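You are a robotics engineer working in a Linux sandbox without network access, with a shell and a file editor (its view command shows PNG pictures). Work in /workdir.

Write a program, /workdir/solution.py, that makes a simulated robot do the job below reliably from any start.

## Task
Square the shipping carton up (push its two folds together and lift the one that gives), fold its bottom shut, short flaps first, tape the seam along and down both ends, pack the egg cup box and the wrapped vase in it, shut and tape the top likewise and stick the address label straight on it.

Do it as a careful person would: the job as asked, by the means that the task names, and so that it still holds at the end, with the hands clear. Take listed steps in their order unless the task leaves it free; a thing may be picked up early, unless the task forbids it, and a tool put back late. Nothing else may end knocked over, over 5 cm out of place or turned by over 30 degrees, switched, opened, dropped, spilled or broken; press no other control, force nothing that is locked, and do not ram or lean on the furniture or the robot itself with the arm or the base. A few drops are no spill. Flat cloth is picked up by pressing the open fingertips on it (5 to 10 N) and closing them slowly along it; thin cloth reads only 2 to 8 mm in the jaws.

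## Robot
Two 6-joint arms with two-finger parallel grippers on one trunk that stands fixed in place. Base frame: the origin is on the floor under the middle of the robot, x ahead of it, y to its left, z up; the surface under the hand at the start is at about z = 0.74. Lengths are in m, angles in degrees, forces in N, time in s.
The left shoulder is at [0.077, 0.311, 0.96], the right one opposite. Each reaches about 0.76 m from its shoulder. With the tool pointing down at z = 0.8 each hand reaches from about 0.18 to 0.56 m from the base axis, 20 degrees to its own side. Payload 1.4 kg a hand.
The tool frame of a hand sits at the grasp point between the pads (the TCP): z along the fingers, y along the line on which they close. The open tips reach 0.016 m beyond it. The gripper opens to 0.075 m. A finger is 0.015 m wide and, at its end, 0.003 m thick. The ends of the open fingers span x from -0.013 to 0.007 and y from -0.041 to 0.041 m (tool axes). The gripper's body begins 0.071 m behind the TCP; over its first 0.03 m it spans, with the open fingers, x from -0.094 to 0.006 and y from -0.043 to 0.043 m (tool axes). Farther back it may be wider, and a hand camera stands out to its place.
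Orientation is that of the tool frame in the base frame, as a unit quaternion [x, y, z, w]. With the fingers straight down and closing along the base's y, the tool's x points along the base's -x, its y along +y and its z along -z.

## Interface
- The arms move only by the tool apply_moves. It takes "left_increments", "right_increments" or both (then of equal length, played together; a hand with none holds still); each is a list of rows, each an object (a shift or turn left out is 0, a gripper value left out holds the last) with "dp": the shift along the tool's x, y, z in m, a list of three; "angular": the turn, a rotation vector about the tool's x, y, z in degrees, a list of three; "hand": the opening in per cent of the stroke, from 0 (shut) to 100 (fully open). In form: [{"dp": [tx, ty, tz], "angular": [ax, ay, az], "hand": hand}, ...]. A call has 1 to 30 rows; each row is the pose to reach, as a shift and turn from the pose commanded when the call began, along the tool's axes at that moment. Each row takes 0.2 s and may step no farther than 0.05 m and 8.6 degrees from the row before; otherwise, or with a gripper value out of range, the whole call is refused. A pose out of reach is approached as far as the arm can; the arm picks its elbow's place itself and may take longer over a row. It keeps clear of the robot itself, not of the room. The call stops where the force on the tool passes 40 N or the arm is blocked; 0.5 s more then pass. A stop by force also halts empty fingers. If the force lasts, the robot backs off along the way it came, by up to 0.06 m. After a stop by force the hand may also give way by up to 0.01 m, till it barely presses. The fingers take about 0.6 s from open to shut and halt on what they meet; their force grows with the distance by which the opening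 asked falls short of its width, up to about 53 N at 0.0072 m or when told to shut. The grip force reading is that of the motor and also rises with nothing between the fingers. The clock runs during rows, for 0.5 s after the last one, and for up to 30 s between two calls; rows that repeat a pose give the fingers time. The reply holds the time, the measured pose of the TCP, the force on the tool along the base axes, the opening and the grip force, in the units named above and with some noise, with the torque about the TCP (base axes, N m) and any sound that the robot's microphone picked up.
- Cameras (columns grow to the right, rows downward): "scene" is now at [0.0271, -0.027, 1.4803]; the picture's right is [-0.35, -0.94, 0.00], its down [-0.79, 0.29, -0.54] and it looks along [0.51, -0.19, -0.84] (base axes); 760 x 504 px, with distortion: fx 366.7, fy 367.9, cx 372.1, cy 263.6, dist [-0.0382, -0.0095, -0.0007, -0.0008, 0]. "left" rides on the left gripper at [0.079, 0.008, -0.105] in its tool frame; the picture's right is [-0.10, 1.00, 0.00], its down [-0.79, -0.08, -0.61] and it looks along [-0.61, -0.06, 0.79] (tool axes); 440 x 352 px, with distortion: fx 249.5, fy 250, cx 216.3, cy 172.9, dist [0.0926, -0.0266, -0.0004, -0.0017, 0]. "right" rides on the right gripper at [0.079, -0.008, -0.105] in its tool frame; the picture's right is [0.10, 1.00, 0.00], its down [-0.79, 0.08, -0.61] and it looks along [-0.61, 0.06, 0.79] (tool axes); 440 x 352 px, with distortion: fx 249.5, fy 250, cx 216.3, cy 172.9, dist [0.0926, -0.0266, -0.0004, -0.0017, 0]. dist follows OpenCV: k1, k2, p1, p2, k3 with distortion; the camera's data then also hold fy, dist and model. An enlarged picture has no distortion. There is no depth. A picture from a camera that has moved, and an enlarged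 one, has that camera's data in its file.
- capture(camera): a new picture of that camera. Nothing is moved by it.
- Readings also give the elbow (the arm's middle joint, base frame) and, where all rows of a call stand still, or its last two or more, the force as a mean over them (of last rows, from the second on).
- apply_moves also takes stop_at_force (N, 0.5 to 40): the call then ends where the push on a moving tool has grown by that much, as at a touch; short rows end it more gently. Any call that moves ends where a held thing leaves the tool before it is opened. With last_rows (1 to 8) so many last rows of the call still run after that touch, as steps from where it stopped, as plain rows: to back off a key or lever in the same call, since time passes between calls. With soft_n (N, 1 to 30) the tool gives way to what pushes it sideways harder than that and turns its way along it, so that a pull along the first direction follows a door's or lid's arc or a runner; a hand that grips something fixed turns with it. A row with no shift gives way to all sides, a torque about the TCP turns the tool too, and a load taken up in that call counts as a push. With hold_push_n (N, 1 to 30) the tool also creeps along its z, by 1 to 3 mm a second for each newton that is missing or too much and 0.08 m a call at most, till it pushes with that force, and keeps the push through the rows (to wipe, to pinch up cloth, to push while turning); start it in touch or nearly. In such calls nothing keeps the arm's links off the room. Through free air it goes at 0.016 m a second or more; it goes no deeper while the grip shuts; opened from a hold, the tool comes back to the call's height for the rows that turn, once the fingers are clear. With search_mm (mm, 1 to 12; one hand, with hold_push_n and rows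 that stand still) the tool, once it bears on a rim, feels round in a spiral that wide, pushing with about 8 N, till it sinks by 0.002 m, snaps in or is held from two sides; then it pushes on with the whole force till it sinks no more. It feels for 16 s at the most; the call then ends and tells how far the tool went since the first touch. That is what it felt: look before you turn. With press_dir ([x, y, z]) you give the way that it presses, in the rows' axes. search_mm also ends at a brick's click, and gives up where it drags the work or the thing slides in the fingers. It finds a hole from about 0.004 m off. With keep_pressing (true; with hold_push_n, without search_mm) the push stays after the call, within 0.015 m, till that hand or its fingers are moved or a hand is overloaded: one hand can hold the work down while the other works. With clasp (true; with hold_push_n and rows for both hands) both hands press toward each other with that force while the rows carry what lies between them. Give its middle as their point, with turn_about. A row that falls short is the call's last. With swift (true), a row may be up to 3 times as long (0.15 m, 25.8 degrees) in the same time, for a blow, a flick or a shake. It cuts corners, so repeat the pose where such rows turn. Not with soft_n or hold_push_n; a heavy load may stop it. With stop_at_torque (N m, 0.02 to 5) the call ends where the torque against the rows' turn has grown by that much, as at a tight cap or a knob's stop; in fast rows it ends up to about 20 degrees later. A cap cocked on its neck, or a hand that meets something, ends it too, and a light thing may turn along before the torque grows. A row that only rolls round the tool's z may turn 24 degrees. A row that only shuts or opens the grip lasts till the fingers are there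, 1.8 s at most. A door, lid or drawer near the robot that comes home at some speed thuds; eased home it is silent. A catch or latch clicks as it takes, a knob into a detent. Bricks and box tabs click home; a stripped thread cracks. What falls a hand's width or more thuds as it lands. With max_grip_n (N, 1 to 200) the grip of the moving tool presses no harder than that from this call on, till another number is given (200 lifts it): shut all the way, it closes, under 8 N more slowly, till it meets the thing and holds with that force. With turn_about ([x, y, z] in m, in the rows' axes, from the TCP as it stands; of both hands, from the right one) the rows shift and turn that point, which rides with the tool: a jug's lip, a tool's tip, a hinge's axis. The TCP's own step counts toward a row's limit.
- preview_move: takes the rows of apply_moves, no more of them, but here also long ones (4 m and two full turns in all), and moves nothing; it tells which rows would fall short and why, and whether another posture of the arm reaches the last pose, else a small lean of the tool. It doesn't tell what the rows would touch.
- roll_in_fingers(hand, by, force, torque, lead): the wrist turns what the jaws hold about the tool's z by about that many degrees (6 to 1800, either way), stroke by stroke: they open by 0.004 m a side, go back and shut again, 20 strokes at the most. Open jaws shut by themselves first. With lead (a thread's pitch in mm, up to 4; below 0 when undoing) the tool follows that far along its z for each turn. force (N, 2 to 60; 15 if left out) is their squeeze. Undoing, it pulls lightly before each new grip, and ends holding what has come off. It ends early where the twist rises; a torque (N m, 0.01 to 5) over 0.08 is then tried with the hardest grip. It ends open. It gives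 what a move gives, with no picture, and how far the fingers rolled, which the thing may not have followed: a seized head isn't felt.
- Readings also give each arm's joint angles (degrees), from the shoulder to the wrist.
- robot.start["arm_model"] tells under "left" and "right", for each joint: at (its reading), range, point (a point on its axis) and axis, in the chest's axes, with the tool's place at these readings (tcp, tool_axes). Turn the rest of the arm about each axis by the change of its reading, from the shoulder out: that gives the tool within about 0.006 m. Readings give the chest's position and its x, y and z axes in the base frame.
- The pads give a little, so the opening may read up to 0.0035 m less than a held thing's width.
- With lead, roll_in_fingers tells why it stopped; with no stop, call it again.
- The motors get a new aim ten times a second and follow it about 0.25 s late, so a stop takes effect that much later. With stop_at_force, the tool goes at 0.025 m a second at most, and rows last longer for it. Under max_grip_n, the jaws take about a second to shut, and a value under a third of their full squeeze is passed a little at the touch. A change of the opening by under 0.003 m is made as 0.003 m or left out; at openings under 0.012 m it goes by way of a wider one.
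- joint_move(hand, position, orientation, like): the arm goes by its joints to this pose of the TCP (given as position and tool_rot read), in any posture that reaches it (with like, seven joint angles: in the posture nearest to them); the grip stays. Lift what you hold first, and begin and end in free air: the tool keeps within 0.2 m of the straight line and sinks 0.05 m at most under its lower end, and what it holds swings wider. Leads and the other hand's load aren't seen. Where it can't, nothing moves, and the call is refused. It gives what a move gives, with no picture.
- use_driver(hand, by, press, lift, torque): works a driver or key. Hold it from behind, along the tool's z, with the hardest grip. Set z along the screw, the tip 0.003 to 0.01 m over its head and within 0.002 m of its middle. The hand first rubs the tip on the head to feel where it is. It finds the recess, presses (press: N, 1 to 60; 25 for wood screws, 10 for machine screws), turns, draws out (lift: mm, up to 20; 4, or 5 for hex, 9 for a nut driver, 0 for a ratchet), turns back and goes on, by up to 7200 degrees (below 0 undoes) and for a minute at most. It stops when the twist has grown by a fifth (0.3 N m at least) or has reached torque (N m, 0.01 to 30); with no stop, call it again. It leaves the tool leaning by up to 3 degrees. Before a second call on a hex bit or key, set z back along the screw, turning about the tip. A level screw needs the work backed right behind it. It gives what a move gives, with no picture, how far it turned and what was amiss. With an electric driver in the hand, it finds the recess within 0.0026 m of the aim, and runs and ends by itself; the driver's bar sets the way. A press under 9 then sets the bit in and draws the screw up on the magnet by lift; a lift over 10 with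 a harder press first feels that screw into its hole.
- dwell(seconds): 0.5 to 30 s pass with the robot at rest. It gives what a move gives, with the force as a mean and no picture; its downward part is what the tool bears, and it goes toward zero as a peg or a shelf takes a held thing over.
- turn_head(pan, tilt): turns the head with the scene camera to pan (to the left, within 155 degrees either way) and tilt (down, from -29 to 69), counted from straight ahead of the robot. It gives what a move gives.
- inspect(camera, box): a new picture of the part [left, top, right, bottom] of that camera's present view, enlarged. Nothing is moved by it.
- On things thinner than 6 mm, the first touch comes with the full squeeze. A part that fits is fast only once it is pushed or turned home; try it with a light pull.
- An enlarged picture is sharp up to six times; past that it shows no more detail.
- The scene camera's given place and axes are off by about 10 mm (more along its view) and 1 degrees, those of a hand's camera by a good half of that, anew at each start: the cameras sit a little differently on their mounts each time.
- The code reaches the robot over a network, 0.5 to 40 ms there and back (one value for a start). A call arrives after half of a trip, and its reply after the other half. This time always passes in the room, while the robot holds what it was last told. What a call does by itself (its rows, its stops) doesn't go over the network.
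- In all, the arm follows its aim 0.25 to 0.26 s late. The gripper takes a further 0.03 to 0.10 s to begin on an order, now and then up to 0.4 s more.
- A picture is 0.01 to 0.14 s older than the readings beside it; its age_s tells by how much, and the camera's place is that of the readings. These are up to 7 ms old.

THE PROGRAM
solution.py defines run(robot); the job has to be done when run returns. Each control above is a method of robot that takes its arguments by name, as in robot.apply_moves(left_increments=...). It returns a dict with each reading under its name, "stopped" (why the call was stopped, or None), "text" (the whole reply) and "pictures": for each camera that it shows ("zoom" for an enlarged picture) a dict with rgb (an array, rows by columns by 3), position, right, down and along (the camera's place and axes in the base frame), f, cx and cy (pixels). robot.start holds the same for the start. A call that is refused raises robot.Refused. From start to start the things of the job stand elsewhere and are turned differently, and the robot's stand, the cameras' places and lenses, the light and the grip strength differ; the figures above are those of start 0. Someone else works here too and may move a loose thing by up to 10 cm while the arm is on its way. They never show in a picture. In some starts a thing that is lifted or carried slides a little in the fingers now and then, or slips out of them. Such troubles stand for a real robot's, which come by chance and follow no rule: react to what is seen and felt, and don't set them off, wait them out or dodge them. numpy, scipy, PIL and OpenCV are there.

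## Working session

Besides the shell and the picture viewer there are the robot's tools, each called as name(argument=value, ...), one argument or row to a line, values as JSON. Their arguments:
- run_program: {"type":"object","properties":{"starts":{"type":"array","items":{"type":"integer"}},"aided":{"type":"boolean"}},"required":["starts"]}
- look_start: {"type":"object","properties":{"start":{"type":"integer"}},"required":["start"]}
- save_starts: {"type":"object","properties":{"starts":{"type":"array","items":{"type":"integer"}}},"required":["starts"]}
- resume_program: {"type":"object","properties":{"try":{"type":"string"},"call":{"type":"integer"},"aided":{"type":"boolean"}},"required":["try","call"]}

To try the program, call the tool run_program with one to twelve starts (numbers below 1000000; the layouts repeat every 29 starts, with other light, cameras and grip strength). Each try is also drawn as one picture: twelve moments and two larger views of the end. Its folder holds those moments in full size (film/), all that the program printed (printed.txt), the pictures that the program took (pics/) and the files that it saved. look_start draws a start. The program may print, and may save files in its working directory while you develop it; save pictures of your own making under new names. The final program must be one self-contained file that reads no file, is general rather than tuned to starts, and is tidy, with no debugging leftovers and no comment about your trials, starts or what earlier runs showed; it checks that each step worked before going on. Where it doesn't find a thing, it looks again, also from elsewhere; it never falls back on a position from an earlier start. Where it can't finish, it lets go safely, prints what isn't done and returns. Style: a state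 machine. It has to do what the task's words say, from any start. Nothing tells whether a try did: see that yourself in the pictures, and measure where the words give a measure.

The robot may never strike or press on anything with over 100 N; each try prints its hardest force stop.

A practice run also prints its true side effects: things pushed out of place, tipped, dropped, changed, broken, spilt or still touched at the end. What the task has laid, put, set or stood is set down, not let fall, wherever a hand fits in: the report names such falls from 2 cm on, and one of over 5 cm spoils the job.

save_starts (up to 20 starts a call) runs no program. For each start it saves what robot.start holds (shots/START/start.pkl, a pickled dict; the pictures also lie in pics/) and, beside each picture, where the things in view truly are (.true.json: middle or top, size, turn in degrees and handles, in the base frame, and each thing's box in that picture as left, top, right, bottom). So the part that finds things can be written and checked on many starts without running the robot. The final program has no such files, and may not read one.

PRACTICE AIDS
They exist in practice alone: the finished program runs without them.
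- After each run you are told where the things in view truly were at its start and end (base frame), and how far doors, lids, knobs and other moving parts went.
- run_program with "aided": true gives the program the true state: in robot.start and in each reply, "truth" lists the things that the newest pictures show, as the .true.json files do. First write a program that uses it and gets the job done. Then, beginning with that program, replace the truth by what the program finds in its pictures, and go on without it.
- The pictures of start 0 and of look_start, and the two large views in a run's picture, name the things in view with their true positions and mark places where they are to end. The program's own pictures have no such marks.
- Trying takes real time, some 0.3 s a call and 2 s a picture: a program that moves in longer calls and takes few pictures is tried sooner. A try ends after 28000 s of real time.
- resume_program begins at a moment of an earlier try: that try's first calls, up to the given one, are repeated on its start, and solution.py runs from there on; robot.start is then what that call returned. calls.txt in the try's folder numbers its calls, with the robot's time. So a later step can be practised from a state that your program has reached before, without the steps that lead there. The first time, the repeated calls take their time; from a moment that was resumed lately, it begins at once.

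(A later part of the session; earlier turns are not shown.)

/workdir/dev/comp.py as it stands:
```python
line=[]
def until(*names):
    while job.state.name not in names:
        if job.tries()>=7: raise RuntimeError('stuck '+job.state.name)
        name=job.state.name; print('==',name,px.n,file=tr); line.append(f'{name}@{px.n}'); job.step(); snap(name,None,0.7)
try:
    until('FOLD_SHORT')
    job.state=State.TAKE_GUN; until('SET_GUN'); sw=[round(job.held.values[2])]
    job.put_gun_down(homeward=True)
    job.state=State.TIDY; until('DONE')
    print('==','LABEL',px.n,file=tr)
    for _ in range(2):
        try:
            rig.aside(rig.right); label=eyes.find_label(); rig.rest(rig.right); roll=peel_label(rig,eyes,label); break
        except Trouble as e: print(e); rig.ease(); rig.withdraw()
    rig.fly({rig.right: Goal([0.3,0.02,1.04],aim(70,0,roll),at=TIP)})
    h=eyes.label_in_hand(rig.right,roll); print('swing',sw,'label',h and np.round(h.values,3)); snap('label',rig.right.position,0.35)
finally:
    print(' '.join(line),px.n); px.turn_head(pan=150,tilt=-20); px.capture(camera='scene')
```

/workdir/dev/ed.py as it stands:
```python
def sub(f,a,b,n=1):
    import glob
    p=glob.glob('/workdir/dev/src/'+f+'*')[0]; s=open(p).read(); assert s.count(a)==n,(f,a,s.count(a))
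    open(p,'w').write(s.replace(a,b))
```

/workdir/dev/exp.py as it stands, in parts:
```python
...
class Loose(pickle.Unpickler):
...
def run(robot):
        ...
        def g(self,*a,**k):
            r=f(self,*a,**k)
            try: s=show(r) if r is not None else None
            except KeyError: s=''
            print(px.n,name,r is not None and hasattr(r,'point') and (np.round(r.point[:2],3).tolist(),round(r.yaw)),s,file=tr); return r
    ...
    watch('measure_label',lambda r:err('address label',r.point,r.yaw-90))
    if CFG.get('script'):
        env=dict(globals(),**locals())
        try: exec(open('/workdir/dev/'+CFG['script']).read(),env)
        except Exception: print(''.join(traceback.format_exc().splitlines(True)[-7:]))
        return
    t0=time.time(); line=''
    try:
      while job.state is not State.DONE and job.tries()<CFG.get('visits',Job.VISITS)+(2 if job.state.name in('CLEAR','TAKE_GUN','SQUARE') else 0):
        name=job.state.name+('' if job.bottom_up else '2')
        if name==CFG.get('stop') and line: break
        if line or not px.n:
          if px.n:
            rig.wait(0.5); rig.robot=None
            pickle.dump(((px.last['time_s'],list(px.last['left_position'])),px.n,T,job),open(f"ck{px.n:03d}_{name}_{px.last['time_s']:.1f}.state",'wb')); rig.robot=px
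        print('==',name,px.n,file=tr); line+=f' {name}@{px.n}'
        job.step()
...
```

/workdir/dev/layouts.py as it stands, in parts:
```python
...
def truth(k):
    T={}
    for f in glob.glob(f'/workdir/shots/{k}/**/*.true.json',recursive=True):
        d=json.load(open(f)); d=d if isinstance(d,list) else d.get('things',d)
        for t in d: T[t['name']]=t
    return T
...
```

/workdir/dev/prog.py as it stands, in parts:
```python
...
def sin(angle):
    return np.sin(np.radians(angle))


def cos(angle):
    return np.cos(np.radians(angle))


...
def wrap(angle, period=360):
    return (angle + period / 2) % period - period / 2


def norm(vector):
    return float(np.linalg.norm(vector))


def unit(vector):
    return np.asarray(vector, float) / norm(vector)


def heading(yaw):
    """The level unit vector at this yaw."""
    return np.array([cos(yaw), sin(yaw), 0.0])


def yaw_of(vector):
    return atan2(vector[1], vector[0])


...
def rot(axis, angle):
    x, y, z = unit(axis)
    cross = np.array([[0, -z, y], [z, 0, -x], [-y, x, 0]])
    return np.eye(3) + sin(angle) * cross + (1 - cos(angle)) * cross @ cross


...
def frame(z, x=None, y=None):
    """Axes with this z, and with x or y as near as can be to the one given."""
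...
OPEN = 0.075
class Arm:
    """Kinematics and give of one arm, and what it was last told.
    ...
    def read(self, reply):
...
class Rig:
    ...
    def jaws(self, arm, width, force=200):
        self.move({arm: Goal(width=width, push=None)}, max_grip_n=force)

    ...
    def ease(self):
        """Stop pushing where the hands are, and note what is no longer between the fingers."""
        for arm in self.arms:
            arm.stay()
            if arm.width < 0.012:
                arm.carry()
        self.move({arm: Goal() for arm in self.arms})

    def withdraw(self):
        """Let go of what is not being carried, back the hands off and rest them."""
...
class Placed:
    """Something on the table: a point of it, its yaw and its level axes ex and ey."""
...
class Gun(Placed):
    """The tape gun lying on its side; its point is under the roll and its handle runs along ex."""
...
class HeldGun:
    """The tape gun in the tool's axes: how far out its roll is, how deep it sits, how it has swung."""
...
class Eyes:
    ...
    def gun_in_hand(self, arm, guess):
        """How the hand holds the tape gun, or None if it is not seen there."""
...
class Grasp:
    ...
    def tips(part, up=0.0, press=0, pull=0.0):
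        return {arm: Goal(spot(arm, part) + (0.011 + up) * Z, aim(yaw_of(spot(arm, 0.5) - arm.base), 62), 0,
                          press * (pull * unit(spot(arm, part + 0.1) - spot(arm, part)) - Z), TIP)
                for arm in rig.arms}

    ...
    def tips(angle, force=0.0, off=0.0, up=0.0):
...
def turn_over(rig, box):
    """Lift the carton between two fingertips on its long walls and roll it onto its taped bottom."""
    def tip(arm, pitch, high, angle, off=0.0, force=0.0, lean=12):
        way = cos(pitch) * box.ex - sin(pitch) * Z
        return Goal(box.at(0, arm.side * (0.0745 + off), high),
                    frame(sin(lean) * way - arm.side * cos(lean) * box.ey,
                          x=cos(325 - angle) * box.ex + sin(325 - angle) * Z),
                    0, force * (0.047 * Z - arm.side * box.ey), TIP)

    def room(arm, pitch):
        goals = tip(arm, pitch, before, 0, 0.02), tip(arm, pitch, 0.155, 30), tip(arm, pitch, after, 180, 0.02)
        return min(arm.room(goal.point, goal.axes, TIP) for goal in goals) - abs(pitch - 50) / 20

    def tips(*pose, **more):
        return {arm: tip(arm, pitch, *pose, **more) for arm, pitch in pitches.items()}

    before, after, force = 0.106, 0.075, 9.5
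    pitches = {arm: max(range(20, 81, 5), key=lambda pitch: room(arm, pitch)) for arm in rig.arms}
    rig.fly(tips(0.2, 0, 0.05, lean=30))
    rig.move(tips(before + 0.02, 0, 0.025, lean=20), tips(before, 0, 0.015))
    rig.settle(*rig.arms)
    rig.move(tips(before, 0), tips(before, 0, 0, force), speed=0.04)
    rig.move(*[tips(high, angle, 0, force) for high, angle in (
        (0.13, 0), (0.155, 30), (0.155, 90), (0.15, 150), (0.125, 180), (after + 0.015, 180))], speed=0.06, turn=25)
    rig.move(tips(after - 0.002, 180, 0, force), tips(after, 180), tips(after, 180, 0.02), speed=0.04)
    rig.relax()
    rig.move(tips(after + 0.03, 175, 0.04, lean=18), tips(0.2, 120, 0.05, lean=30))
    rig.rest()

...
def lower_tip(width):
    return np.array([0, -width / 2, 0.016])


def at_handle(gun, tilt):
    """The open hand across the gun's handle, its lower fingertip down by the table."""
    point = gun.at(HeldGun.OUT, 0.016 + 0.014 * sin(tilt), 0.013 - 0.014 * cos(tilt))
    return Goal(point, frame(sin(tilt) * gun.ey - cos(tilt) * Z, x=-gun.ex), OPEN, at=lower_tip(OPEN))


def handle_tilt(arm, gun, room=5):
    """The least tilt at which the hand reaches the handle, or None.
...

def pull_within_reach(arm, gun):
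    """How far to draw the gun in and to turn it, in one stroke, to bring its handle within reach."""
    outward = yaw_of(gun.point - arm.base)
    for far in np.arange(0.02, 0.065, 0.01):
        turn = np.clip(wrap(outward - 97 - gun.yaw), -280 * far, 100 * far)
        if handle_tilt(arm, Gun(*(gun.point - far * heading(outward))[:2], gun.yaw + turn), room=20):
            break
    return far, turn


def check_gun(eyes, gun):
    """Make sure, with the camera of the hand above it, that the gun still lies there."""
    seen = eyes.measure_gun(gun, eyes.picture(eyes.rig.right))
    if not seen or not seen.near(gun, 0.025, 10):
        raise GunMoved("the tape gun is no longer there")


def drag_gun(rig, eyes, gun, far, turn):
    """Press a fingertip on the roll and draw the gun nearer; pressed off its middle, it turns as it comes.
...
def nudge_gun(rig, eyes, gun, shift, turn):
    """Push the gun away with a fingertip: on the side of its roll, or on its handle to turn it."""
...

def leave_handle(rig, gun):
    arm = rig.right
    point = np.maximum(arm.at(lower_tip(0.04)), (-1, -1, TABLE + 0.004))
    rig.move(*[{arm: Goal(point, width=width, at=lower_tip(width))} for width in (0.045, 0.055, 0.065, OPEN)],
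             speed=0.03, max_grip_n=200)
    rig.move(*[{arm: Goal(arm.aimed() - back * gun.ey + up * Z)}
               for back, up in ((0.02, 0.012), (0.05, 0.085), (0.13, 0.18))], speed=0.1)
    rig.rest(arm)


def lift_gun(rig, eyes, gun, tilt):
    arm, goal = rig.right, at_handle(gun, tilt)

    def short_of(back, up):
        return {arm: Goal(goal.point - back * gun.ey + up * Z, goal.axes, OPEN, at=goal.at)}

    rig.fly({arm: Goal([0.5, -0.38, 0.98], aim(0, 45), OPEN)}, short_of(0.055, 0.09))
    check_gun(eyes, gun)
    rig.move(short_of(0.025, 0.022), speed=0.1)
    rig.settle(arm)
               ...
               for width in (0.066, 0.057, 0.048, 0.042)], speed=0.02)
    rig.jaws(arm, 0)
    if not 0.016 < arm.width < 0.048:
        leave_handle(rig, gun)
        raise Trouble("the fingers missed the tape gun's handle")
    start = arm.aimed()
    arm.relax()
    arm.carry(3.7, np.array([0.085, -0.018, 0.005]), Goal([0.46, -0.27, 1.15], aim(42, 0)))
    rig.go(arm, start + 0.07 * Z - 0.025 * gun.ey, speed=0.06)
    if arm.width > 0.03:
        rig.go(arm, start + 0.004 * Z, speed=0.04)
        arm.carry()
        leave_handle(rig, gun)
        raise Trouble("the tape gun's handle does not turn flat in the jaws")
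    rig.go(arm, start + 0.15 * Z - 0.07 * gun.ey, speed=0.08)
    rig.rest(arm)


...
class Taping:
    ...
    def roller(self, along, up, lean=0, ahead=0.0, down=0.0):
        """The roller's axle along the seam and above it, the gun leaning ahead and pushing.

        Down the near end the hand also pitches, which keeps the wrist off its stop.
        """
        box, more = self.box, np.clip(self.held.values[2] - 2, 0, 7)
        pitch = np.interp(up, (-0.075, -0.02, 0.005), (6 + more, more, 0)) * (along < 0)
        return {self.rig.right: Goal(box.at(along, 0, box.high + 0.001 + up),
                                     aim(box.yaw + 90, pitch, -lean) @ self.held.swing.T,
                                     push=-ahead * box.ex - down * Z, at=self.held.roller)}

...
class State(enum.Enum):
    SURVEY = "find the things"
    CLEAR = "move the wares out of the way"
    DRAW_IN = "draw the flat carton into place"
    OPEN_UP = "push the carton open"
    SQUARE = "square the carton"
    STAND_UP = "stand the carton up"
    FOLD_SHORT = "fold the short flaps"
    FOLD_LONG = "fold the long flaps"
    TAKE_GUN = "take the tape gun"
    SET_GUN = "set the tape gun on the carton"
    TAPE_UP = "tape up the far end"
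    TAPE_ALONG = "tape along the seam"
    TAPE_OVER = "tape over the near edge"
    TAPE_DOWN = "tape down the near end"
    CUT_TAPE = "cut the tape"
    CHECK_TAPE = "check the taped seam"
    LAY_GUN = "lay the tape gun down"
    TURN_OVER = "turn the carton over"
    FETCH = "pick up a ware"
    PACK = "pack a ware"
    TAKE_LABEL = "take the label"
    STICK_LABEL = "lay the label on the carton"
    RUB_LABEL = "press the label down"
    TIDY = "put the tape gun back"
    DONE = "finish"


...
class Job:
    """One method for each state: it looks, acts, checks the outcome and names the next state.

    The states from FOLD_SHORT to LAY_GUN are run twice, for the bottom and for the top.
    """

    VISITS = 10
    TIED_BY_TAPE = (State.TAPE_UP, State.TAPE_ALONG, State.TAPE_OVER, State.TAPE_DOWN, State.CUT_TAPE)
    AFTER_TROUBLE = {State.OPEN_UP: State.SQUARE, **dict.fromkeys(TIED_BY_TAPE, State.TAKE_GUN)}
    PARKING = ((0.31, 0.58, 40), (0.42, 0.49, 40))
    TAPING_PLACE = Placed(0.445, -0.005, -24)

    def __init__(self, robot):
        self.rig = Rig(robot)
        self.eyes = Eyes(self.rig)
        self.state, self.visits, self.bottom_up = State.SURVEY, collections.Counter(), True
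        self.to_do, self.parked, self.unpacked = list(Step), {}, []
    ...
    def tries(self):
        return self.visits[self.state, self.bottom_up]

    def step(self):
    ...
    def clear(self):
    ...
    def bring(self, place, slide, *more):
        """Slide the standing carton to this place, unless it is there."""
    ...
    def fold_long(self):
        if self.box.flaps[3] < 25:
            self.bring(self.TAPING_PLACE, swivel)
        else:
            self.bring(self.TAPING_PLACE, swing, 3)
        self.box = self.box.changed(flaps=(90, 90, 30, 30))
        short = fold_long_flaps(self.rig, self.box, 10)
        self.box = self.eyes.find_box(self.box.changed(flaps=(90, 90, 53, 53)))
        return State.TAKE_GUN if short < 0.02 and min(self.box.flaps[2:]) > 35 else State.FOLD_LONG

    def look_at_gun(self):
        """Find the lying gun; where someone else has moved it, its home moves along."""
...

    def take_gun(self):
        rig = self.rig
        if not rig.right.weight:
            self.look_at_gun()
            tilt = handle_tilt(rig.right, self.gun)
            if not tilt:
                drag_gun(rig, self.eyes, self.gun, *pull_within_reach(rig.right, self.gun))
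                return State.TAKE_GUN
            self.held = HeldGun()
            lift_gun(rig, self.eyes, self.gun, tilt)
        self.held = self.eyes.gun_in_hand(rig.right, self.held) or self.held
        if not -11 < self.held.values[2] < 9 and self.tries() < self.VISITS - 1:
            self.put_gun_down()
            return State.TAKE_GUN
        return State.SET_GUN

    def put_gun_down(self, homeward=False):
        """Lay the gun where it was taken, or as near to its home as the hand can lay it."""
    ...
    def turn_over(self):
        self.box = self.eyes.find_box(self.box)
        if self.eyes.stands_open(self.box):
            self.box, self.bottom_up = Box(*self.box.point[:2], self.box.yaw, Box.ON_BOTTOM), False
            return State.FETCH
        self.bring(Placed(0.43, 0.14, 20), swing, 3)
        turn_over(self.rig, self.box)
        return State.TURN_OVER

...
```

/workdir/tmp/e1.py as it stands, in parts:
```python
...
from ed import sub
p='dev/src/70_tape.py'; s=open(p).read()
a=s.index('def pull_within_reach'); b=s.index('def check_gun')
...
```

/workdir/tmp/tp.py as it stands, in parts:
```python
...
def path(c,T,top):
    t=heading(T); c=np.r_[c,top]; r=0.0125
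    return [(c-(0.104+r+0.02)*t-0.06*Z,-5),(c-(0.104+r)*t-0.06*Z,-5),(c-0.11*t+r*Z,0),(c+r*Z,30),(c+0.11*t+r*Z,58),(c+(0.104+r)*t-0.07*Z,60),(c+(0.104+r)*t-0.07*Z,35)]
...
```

```bash
cd /workdir; cat > tmp/e2.py <<'EOF'
import sys,re; sys.path.insert(0,'dev')
from ed import sub
sub('70','''    """The open hand across the gun's handle, its lower fingertip down by the table."""
''','''    """The open hand across the gun's handle, its lower fingertip down by the table.

    It leans a little toward the roll, which rises as the handle turns flat in the jaws.
    """
''')
sub('70','frame(sin(tilt) * gun.ey - cos(tilt) * Z, x=-gun.ex), OPEN, at=lower_tip(OPEN))','frame(sin(tilt) * gun.ey - cos(tilt) * Z, x=-gun.ex) @ rot(Y, 3.5), OPEN,\n                at=lower_tip(OPEN))')
p='dev/src/70_tape.py'; s=open(p).read()
a=s.index('def pull_within_reach'); b=s.index('def check_gun')
s=s[:a]+s[b:]
b=s.index('def leave_handle')
s=s[:b]+'''def coax_gun(rig, eyes, gun):
    """Make one stroke that brings the gun nearer to a place where its handle is within reach."""
    outward = (gun.point - rig.right.base) * (1, 1, 0)
    askew = wrap(yaw_of(outward) - 97 - gun.yaw)
    if abs(askew) > 25 and norm(outward) < 0.6:
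        nudge_gun(rig, eyes, gun, 0.07 * unit(outward), np.clip(askew, -35, 35))
        return
    for far in np.arange(0.02, 0.065, 0.01):
        turn = np.clip(askew, -280 * far, 100 * far)
        if handle_tilt(rig.right, Gun(*(gun.point - far * unit(outward))[:2], gun.yaw + turn), room=18):
            break
    drag_gun(rig, eyes, gun, far, turn)


'''+s[b:]
open(p,'w').write(s)
sub('70','''def lift_gun(rig, eyes, gun, tilt):
    arm, goal = rig.right, at_handle(gun, tilt)''','''def lift_gun(rig, eyes, gun):
    arm, goal = rig.right, at_handle(gun, handle_tilt(rig.right, gun))''')
sub('70','start + 0.07 * Z - 0.025 * gun.ey','start + 0.07 * Z - 0.012 * gun.ey')
sub('70','start + 0.15 * Z - 0.07 * gun.ey','start + 0.15 * Z - 0.055 * gun.ey')
sub('70','np.clip(self.held.values[2] - 2, 0, 7)','np.clip(self.held.values[2] - 2, 0, 9)')
sub('60','tips(after + 0.03, 175, 0.04, lean=18)','tips(after + 0.04, 175, 0.03, lean=20)')
sub('90','''    TAKE_GUN = "take the tape gun"
''','''    REACH_GUN = "get the tape gun within reach"
    TAKE_GUN = "take the tape gun"
''')
sub('90','VISITS = 10','VISITS = 12')
sub('90','''{State.OPEN_UP: State.SQUARE, **dict.fromkeys(TIED_BY_TAPE, State.TAKE_GUN)}''','''{State.OPEN_UP: State.SQUARE, **dict.fromkeys((State.TAKE_GUN, *TIED_BY_TAPE), State.REACH_GUN)}''')
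sub('90','return State.TAKE_GUN if short < 0.02','return State.REACH_GUN if short < 0.02')
sub('90','''    def take_gun(self):
        rig = self.rig
        if not rig.right.weight:
            self.look_at_gun()
            tilt = handle_tilt(rig.right, self.gun)
            if not tilt:
                drag_gun(rig, self.eyes, self.gun, *pull_within_reach(rig.right, self.gun))
                return State.TAKE_GUN
            self.held = HeldGun()
            lift_gun(rig, self.eyes, self.gun, tilt)
        self.held = self.eyes.gun_in_hand(rig.right, self.held) or self.held
        if not -11 < self.held.values[2] < 9 and self.tries() < self.VISITS - 1:
            self.put_gun_down()
            return State.TAKE_GUN
        return State.SET_GUN
''','''    def reach_gun(self):
        if not self.rig.right.weight:
            self.look_at_gun()
            if not handle_tilt(self.rig.right, self.gun):
                coax_gun(self.rig, self.eyes, self.gun)
                return State.REACH_GUN
        return State.TAKE_GUN

    def take_gun(self):
        rig = self.rig
        if not rig.right.weight:
            self.held = HeldGun()
            lift_gun(rig, self.eyes, self.gun)
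        self.held = self.eyes.gun_in_hand(rig.right, self.held) or self.held
        if not -12 < self.held.values[2] < 11.5 and self.tries() < 6:
            self.put_gun_down()
            return State.REACH_GUN
        return State.SET_GUN
''')
sub('90','''        if not rig.right.weight:
            return State.TAKE_GUN
''','''        if not rig.right.weight:
            return State.REACH_GUN
''')
sub('90','''            self.bring(self.TAPING_PLACE, swing, 3)
            return State.TAKE_GUN''','''            self.bring(self.TAPING_PLACE, swing, 3)
            return State.REACH_GUN''')
sub('90','Placed(0.43, 0.14, 20)','Placed(0.43, np.clip(self.feeder_edge + 0.305, 0.14, 0.165), 20)')
EOF
python3 tmp/e2.py; sh dev/build.sh; sed -i "s/'CLEAR','TAKE_GUN','SQUARE'/'CLEAR','SQUARE','TAKE_GUN','TIDY') else 7 if job.state.name in('REACH_GUN',/" dev/exp.py; grep -n "REACH_GUN" dev/exp.py; sed -i 's/State.TAKE_GUN/State.REACH_GUN/' dev/comp.py
cat > dev/drag.py <<'EOF'
job.step()
def show(name): t=T['red tape gun']; print(name,px.n,t['centre'][:2],t['yaw'])
def until(*names):
    while job.state.name not in names:
        if job.tries()>=9: raise RuntimeError('stuck '+job.state.name)
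        name=job.state.name; print('==',name,px.n,file=tr); job.step(); show(name)
try:
    job.state=State.REACH_GUN; until('SET_GUN'); print(np.round(job.held.values,3))
    job.put_gun_down()
    for _ in range(2):
        job.look_at_gun()
        try: nudge_gun(rig,eyes,job.gun,X,35); show('turn')
        except Trouble as e: print(e); rig.ease(); rig.withdraw()
    job.visits.clear(); job.state=State.REACH_GUN; until('SET_GUN'); print(np.round(job.held.values,3))
    job.put_gun_down(homeward=True)
    job.state=State.TIDY; until('DONE')
finally: px.turn_head(pan=150,tilt=-20); px.capture(camera='scene')
EOF
echo '{"snap":{"nudge_gun":["hand",0.4,"red tape gun"]},"script":"drag.py"}' > dev/cfg.json
python3 - <<'EOF'
import sys; sys.path.insert(0,'/workdir/dev')
from prog import *
from layouts import truth
a=Arm('right')
for k in range(29):
    t=truth(k).get('red tape gun')
    if not t:
        for j in (k+29,k+58):
            t=t or truth(j).get('red tape gun')
    if not t: print(k,None); continue
    y=t['yaw']-180; g=Gun(*(np.array(t['centre'])-0.035*heading(y)-0.009*heading(y+90))[:2],y)
    print(k,g.point[:2].round(2).tolist(),round(wrap(y)),handle_tilt(a,g),end=' | ')
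EOF
```

```text
85:      while job.state is not State.DONE and job.tries()<CFG.get('visits',Job.VISITS)+(2 if job.state.name in('CLEAR','SQUARE','TAKE_GUN','TIDY') else 7 if job.state.name in('REACH_GUN',) else 0):
0 [0.57, -0.38] -66 None | 1 None
2 None
3 None
4 [0.68, -0.27] -83 None | 5 None
6 None
7 None
8 None
9 None
10 None
11 None
12 None
13 None
14 None
15 [0.55, -0.39] -78 31 | 16 None
17 None
18 None
19 [0.66, -0.4] -107 31 | 20 None
21 None
22 None
23 None
24 None
25 None
26 None
27 None
28 None
```

run_program(
  starts=[18,23,3,9],
  aided=true,
)

```text
start 18: the program ran to its end; ended at 348 s after 241 calls; force stops 0; side effects: none; picture: runs/129_start18/film.png
truly, at the start (base frame, m): egg cup box middle [0.458, 0.146, 0.763], turned -177.0 degrees; shipping carton inside top [0.424, 0.025, 0.813], turned 176.0 degrees; wrapped vase middle [0.613, 0.173, 0.762], turned 83.0 degrees; address label middle [0.385, -0.326, 0.815], turned -94.0 degrees; shipping carton back top flap middle [0.275, -0.101, 0.751], turned to 0.0 degrees (shut 90.0, open 0.0); shipping carton back wall middle [0.281, -0.013, 0.751], turned to 178.0 degrees (shut 90.0, open 0.0); shipping carton front top flap middle [0.414, -0.111, 0.742], turned to 0.0 degrees (shut 90.0, open 0.0); shipping carton left top flap middle [0.445, -0.109, 0.748], turned to 0.0 degrees (shut 90.0, open 0.0); shipping carton left wall middle [0.45, -0.024, 0.748], turned to 2.0 degrees (shut 90.0, open 0.0); label feeder middle [0.411, -0.327, 0.777], turned -94.0 degrees; shipping carton back bottom flap middle [0.287, 0.076, 0.751], turned to 0.0 degrees (shut 90.0, open 0.0); shipping carton right bottom flap middle [0.257, 0.074, 0.744], turned to -0.0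 degrees (shut 90.0, open 0.0); shipping carton front bottom flap middle [0.426, 0.066, 0.742], turned to 0.0 degrees (shut 90.0, open 0.0); shipping carton left bottom flap middle [0.456, 0.06, 0.748], turned to 0.0 degrees (shut 90.0, open 0.0)
truly, at the end (base frame, m): egg cup box middle [0.458, 0.146, 0.763], turned -177.0 degrees; wrapped vase middle [0.613, 0.173, 0.762], turned 83.0 degrees; address label middle [0.385, -0.326, 0.815], turned -94.0 degrees; label feeder middle [0.411, -0.327, 0.777], turned -94.0 degrees; shipping carton back top flap middle [0.275, -0.101, 0.751], turned to 0.0 degrees (shut 90.0, open 0.0); shipping carton front top flap middle [0.414, -0.111, 0.742], turned to 0.0 degrees (shut 90.0, open 0.0); shipping carton left top flap middle [0.445, -0.109, 0.748], turned to 0.0 degrees (shut 90.0, open 0.0); red tape gun middle [0.647, -0.443, 0.769], turned 68.0 degrees; shipping carton left bottom flap middle [0.456, 0.06, 0.748], turned to 0.0 degrees (shut 90.0, open 0.0); shipping carton back wall middle [0.281, -0.013, 0.751], turned to 178.0 degrees (shut 90.0, open 0.0); shipping carton left wall middle [0.45, -0.024, 0.748], turned to 2.0 degrees (shut 90.0, open 0.0)
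truly, parts that move: shipping carton back top flap turns from 90 (shut) to 0 (open) degrees: 0 at the start, 0 to 0 on the way, 0 at the end; shipping carton back wall turns from 90 (shut) to 0 (open) degrees: 178 at the start, 178 to 178 on the way, 178 at the end; shipping carton front top flap turns from 90 (shut) to 0 (open) degrees: 0 at the start, 0 to 0 on the way, 0 at the end; shipping carton left top flap turns from 90 (shut) to 0 (open) degrees: 0 at the start, 0 to 0 on the way, 0 at the end; shipping carton left wall turns from 90 (shut) to 0 (open) degrees: 2 at the start, 2 to 2 on the way, 2 at the end; shipping carton back bottom flap turns from 90 (shut) to 0 (open) degrees: 0 at the start, 0 to 0 on the way, 0 at the end; shipping carton right bottom flap turns from 90 (shut) to 0 (open) degrees: -0 at the start, -0 to -0 on the way, -0 at the end; shipping carton front bottom flap turns from 90 (shut) to 0 (open) degrees: 0 at the start, 0 to 0 on the way, 0 at the end
REACH_GUN 41 [0.639, -0.439] 70.0
TAKE_GUN 55 [0.457, -0.293] -149.0
[ 0.102 -0.013  3.032]
turn 80 [0.671, -0.455] 95.0
turn 101 [0.705, -0.444] 119.0
REACH_GUN 114 [0.647, -0.426] 105.0
REACH_GUN 133 [0.714, -0.451] 93.0
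REACH_GUN 146 [0.656, -0.432] 82.0
REACH_GUN 159 [0.636, -0.423] 77.0
REACH_GUN 163 [0.636, -0.423] 77.0
Trouble while trying to take the tape gun: the move was stopped: stopped in row 6 (right hand): the held thing left the tool; the commanded pose is now the measured one.
TAKE_GUN 183 [0.669, -0.445] 63.0
REACH_GUN 187 [0.669, -0.445] 63.0
Trouble while trying to take the tape gun: the move was stopped: stopped in row 7 (right hand): the held thing left the tool; the commanded pose is now the measured one.
TAKE_GUN 204 [0.691, -0.471] 56.0
REACH_GUN 208 [0.691, -0.471] 56.0
TAKE_GUN 224 [0.459, -0.294] -157.0
[ 0.097 -0.013  2.019]
TIDY 239 [0.647, -0.443] 68.0

start 23: the program ran to its end; ended at 228 s after 219 calls; force stops 0; side effects: none; picture: runs/129_start23/film.png
truly, at the start (base frame, m): egg cup box middle [0.703, 0.181, 0.763], turned -89.0 degrees; shipping carton inside top [0.401, 0.167, 0.813], turned -94.0 degrees; wrapped vase middle [0.356, 0.326, 0.762], turned 170.0 degrees; address label middle [0.498, -0.212, 0.815], turned -84.0 degrees; shipping carton back bottom flap middle [0.35, 0.03, 0.751], turned to 0.0 degrees (shut 90.0, open 0.0); shipping carton back wall middle [0.439, 0.024, 0.751], turned to 178.0 degrees (shut 90.0, open 0.0); shipping carton left bottom flap middle [0.365, 0.199, 0.748], turned to 0.0 degrees (shut 90.0, open 0.0); shipping carton front bottom flap middle [0.359, 0.17, 0.742], turned to 0.0 degrees (shut 90.0, open 0.0); shipping carton left wall middle [0.45, 0.194, 0.748], turned to 2.0 degrees (shut 90.0, open 0.0); shipping carton back top flap middle [0.527, 0.018, 0.751], turned to 0.0 degrees (shut 90.0, open 0.0); shipping carton left top flap middle [0.534, 0.188, 0.748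], turned to 0.0 degrees (shut 90.0, open 0.0); shipping carton front top flap middle [0.536, 0.158, 0.742], turned to 0.0 degrees (shut 90.0, open 0.0); label feeder middle [0.523, -0.209, 0.777], turned -84.0 degrees
truly, at the end (base frame, m): egg cup box middle [0.703, 0.181, 0.763], turned -89.0 degrees; shipping carton inside top [0.401, 0.167, 0.813], turned -94.0 degrees; wrapped vase middle [0.356, 0.326, 0.762], turned 170.0 degrees; address label middle [0.498, -0.212, 0.815], turned -84.0 degrees; shipping carton left bottom flap middle [0.365, 0.199, 0.748], turned to 0.0 degrees (shut 90.0, open 0.0); shipping carton front bottom flap middle [0.359, 0.17, 0.742], turned to 0.0 degrees (shut 90.0, open 0.0); shipping carton left wall middle [0.45, 0.194, 0.748], turned to 2.0 degrees (shut 90.0, open 0.0); label feeder middle [0.523, -0.209, 0.777], turned -84.0 degrees; shipping carton left top flap middle [0.534, 0.188, 0.748], turned to 0.0 degrees (shut 90.0, open 0.0); shipping carton front top flap middle [0.536, 0.158, 0.742], turned to 0.0 degrees (shut 90.0, open 0.0); shipping carton back bottom flap middle [0.35, 0.03, 0.751], turned to 0.0 degrees (shut 90.0, open 0.0); red tape gun middle [0.691, -0.303, 0.786], turned 93.0 degrees; shipping carton back wall middle [0.439, 0.024, 0.751], turned to 178.0 degrees (shut 90.0, open 0.0); shipping carton right wall middle [0.437, -0.006, 0.744], turned to 2.0 degrees (shut 90.0, open 0.0)
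truly, parts that move: shipping carton back bottom flap turns from 90 (shut) to 0 (open) degrees: 0 at the start, 0 to 0 on the way, 0 at the end; shipping carton back wall turns from 90 (shut) to 0 (open) degrees: 178 at the start, 178 to 178 on the way, 178 at the end; shipping carton left bottom flap turns from 90 (shut) to 0 (open) degrees: 0 at the start, 0 to 0 on the way, 0 at the end; shipping carton front bottom flap turns from 90 (shut) to 0 (open) degrees: 0 at the start, 0 to 0 on the way, 0 at the end; shipping carton left wall turns from 90 (shut) to 0 (open) degrees: 2 at the start, 2 to 2 on the way, 2 at the end; shipping carton back top flap turns from 90 (shut) to 0 (open) degrees: 0 at the start, 0 to 0 on the way, 0 at the end; shipping carton left top flap turns from 90 (shut) to 0 (open) degrees: 0 at the start, 0 to 0 on the way, 0 at the end; shipping carton front top flap turns from 90 (shut) to 0 (open) degrees: 0 at the start, 0 to 0 on the way, 0 at the end
REACH_GUN 48 [0.667, -0.294] 97.0
REACH_GUN 62 [0.653, -0.293] 94.0
REACH_GUN 66 [0.653, -0.293] 94.0
TAKE_GUN 96 [0.691, -0.303] 93.0
Trouble while trying to get the tape gun within reach: the tape gun is not to be seen.
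REACH_GUN 116 [0.691, -0.303] 93.0
Trouble while trying to get the tape gun within reach: the tape gun is not to be seen.
REACH_GUN 136 [0.691, -0.303] 93.0
Trouble while trying to get the tape gun within reach: the tape gun is not to be seen.
REACH_GUN 157 [0.691, -0.303] 93.0
Trouble while trying to get the tape gun within reach: the tape gun is not to be seen.
REACH_GUN 178 [0.691, -0.303] 93.0
Trouble while trying to get the tape gun within reach: the tape gun is not to be seen.
REACH_GUN 198 [0.691, -0.303] 93.0
Trouble while trying to get the tape gun within reach: the tape gun is not to be seen.
REACH_GUN 217 [0.691, -0.303] 93.0
Traceback (most recent call last):
  File "/workdir/dev/exp.py", line 80, in run
    try: exec(open('/workdir/dev/'+CFG['script']).read(),env)
         ~~~~^^^^^^^^^^^^^^^^^^^^^^^^^^^^^^^^^^^^^^^^^^^^^^^^
  File "<string>", line 8, in <module>
  File "<string>", line 5, in until
RuntimeError: stuck REACH_GUN

start 3: the program ran to its end; ended at 318 s after 227 calls; force stops 0; side effects: none; picture: runs/129_start3/film.png
truly, at the start (base frame, m): shipping carton middle [0.376, 0.11, 0.742], turned -62.0 degrees; egg cup box middle [0.61, 0.068, 0.763], turned -48.0 degrees; shipping carton inside top [0.334, 0.088, 0.813], turned -62.0 degrees; wrapped vase middle [0.526, 0.314, 0.762], turned -8.0 degrees; address label middle [0.452, -0.252, 0.815], turned -94.0 degrees; shipping carton back bottom flap middle [0.363, -0.055, 0.751], turned to 0.0 degrees (shut 90.0, open 0.0); shipping carton left wall middle [0.362, 0.137, 0.748], turned to 2.0 degrees (shut 90.0, open 0.0); shipping carton left top flap middle [0.437, 0.176, 0.748], turned to 0.0 degrees (shut 90.0, open 0.0); shipping carton front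 bottom flap middle [0.298, 0.069, 0.742], turned to 0.0 degrees (shut 90.0, open 0.0); shipping carton left bottom flap middle [0.287, 0.098, 0.748], turned to 0.0 degrees (shut 90.0, open 0.0); shipping carton front top flap middle [0.455, 0.152, 0.742], turned to 0.0 degrees (shut 90.0, open 0.0); shipping carton back wall middle [0.441, -0.014, 0.751], turned to 178.0 degrees (shut 90.0, open 0.0); label feeder middle [0.478, -0.253, 0.777], turned -94.0 degrees; shipping carton back top flap middle [0.52, 0.028, 0.751], turned to 0.0 degrees (shut 90.0, open 0.0)
truly, at the end (base frame, m): shipping carton middle [0.376, 0.11, 0.742], turned -62.0 degrees; egg cup box middle [0.61, 0.068, 0.763], turned -48.0 degrees; shipping carton inside top [0.334, 0.088, 0.813], turned -62.0 degrees; wrapped vase middle [0.526, 0.314, 0.762], turned -8.0 degrees; address label middle [0.452, -0.252, 0.815], turned -94.0 degrees; label feeder middle [0.478, -0.253, 0.777], turned -94.0 degrees; shipping carton right bottom flap middle [0.38, -0.08, 0.744], turned to -0.0 degrees (shut 90.0, open 0.0); red tape gun middle [0.645, -0.373, 0.769], turned 109.0 degrees; shipping carton back bottom flap middle [0.363, -0.055, 0.751], turned to 0.0 degrees (shut 90.0, open 0.0); shipping carton right wall middle [0.455, -0.04, 0.744], turned to 2.0 degrees (shut 90.0, open 0.0); shipping carton back wall middle [0.441, -0.014, 0.751], turned to 178.0 degrees (shut 90.0, open 0.0)
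truly, parts that move: shipping carton back bottom flap turns from 90 (shut) to 0 (open) degrees: 0 at the start, 0 to 0 on the way, 0 at the end; shipping carton left wall turns from 90 (shut) to 0 (open) degrees: 2 at the start, 2 to 2 on the way, 2 at the end; shipping carton left top flap turns from 90 (shut) to 0 (open) degrees: 0 at the start, 0 to 0 on the way, 0 at the end; shipping carton front bottom flap turns from 90 (shut) to 0 (open) degrees: 0 at the start, 0 to 0 on the way, 0 at the end; shipping carton left bottom flap turns from 90 (shut) to 0 (open) degrees: 0 at the start, 0 to 0 on the way, 0 at the end; shipping carton front top flap turns from 90 (shut) to 0 (open) degrees: 0 at the start, 0 to 0 on the way, 0 at the end; shipping carton back wall turns from 90 (shut) to 0 (open) degrees: 178 at the start, 178 to 178 on the way, 178 at the end; shipping carton back top flap turns from 90 (shut) to 0 (open) degrees: 0 at the start, 0 to 0 on the way, 0 at the end
REACH_GUN 58 [0.738, -0.393] 100.0
REACH_GUN 71 [0.685, -0.384] 82.0
REACH_GUN 85 [0.656, -0.377] 80.0
REACH_GUN 89 [0.656, -0.377] 80.0
TAKE_GUN 105 [0.461, -0.29] 168.0
[ 0.097 -0.013  1.406]
turn 139 [0.691, -0.378] 101.0
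turn 160 [0.719, -0.365] 121.0
REACH_GUN 174 [0.665, -0.359] 105.0
REACH_GUN 188 [0.624, -0.352] 97.0
REACH_GUN 192 [0.624, -0.352] 97.0
TAKE_GUN 208 [0.46, -0.292] -169.0
[ 0.096 -0.013  2.968]
TIDY 225 [0.645, -0.373] 109.0

start 9: the program ran to its end; ended at 241 s after 168 calls; force stops 0; side effects: none; picture: runs/129_start9/film.png
truly, at the start (base frame, m): shipping carton middle [0.442, 0.008, 0.742], turned -73.0 degrees; egg cup box middle [0.359, 0.194, 0.763], turned 15.0 degrees; shipping carton inside top [0.397, -0.006, 0.813], turned -73.0 degrees; wrapped vase middle [0.534, 0.256, 0.762], turned 42.0 degrees; address label middle [0.462, -0.341, 0.815], turned -78.0 degrees; shipping carton back bottom flap middle [0.398, -0.152, 0.751], turned to 0.0 degrees (shut 90.0, open 0.0); shipping carton left bottom flap middle [0.352, 0.012, 0.748], turned to 0.0 degrees (shut 90.0, open 0.0); shipping carton front bottom flap middle [0.357, -0.018, 0.742], turned to 0.0 degrees (shut 90.0, open 0.0); shipping carton left wall middle [0.434, 0.037, 0.748], turned to 2.0 degrees (shut 90.0, open 0.0); shipping carton back wall middle [0.483, -0.126, 0.751], turned to 178.0 degrees (shut 90.0, open 0.0); shipping carton left top flap middle [0.515, 0.061, 0.748], turned to 0.0 degrees (shut 90.0, open 0.0); shipping carton front top flap middle [0.527, 0.034, 0.742], turned to 0.0 degrees (shut 90.0, open 0.0); shipping carton back top flap middle [0.568, -0.1, 0.751], turned to 0.0 degrees (shut 90.0, open 0.0); label feeder middle [0.487, -0.336, 0.777], turned -78.0 degrees
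truly, at the end (base frame, m): shipping carton middle [0.442, 0.008, 0.742], turned -73.0 degrees; egg cup box middle [0.359, 0.194, 0.763], turned 15.0 degrees; shipping carton inside top [0.397, -0.006, 0.813], turned -73.0 degrees; wrapped vase middle [0.534, 0.256, 0.762], turned 42.0 degrees; address label middle [0.462, -0.341, 0.815], turned -78.0 degrees; label feeder middle [0.487, -0.336, 0.777], turned -78.0 degrees; shipping carton right bottom flap middle [0.41, -0.179, 0.744], turned to -0.0 degrees (shut 90.0, open 0.0); shipping carton back bottom flap middle [0.398, -0.152, 0.751], turned to 0.0 degrees (shut 90.0, open 0.0); shipping carton right wall middle [0.491, -0.155, 0.744], turned to 2.0 degrees (shut 90.0, open 0.0); shipping carton back wall middle [0.483, -0.126, 0.751], turned to 178.0 degrees (shut 90.0, open 0.0); shipping carton front bottom flap middle [0.357, -0.018, 0.742], turned to 0.0 degrees (shut 90.0, open 0.0); shipping carton back top flap middle [0.568, -0.1, 0.751], turned to 0.0 degrees (shut 90.0, open 0.0); red tape gun middle [0.701, -0.351, 0.769], turned 87.0 degrees; shipping carton left bottom flap middle [0.352, 0.012, 0.748], turned to 0.0 degrees (shut 90.0, open 0.0)
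truly, parts that move: shipping carton back bottom flap turns from 90 (shut) to 0 (open) degrees: 0 at the start, 0 to 0 on the way, 0 at the end; shipping carton left bottom flap turns from 90 (shut) to 0 (open) degrees: 0 at the start, 0 to 0 on the way, 0 at the end; shipping carton front bottom flap turns from 90 (shut) to 0 (open) degrees: 0 at the start, 0 to 0 on the way, 0 at the end; shipping carton left wall turns from 90 (shut) to 0 (open) degrees: 2 at the start, 2 to 2 on the way, 2 at the end; shipping carton back wall turns from 90 (shut) to 0 (open) degrees: 178 at the start, 178 to 178 on the way, 178 at the end; shipping carton left top flap turns from 90 (shut) to 0 (open) degrees: 0 at the start, 0 to 0 on the way, 0 at the end; shipping carton front top flap turns from 90 (shut) to 0 (open) degrees: 0 at the start, 0 to 0 on the way, 0 at the end; shipping carton back top flap turns from 90 (shut) to 0 (open) degrees: 0 at the start, 0 to 0 on the way, 0 at the end
REACH_GUN 49 [0.676, -0.363] 82.0
REACH_GUN 53 [0.676, -0.363] 82.0
TAKE_GUN 66 [0.459, -0.294] -162.0
[ 0.098 -0.014  2.682]
turn 98 [0.691, -0.359] 88.0
turn 119 [0.723, -0.356] 109.0
REACH_GUN 131 [0.66, -0.349] 96.0
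REACH_GUN 135 [0.66, -0.349] 96.0
TAKE_GUN 148 [0.466, -0.287] 57.0
[ 0.094 -0.012 -4.584]
TIDY 166 [0.701, -0.351] 87.0
```

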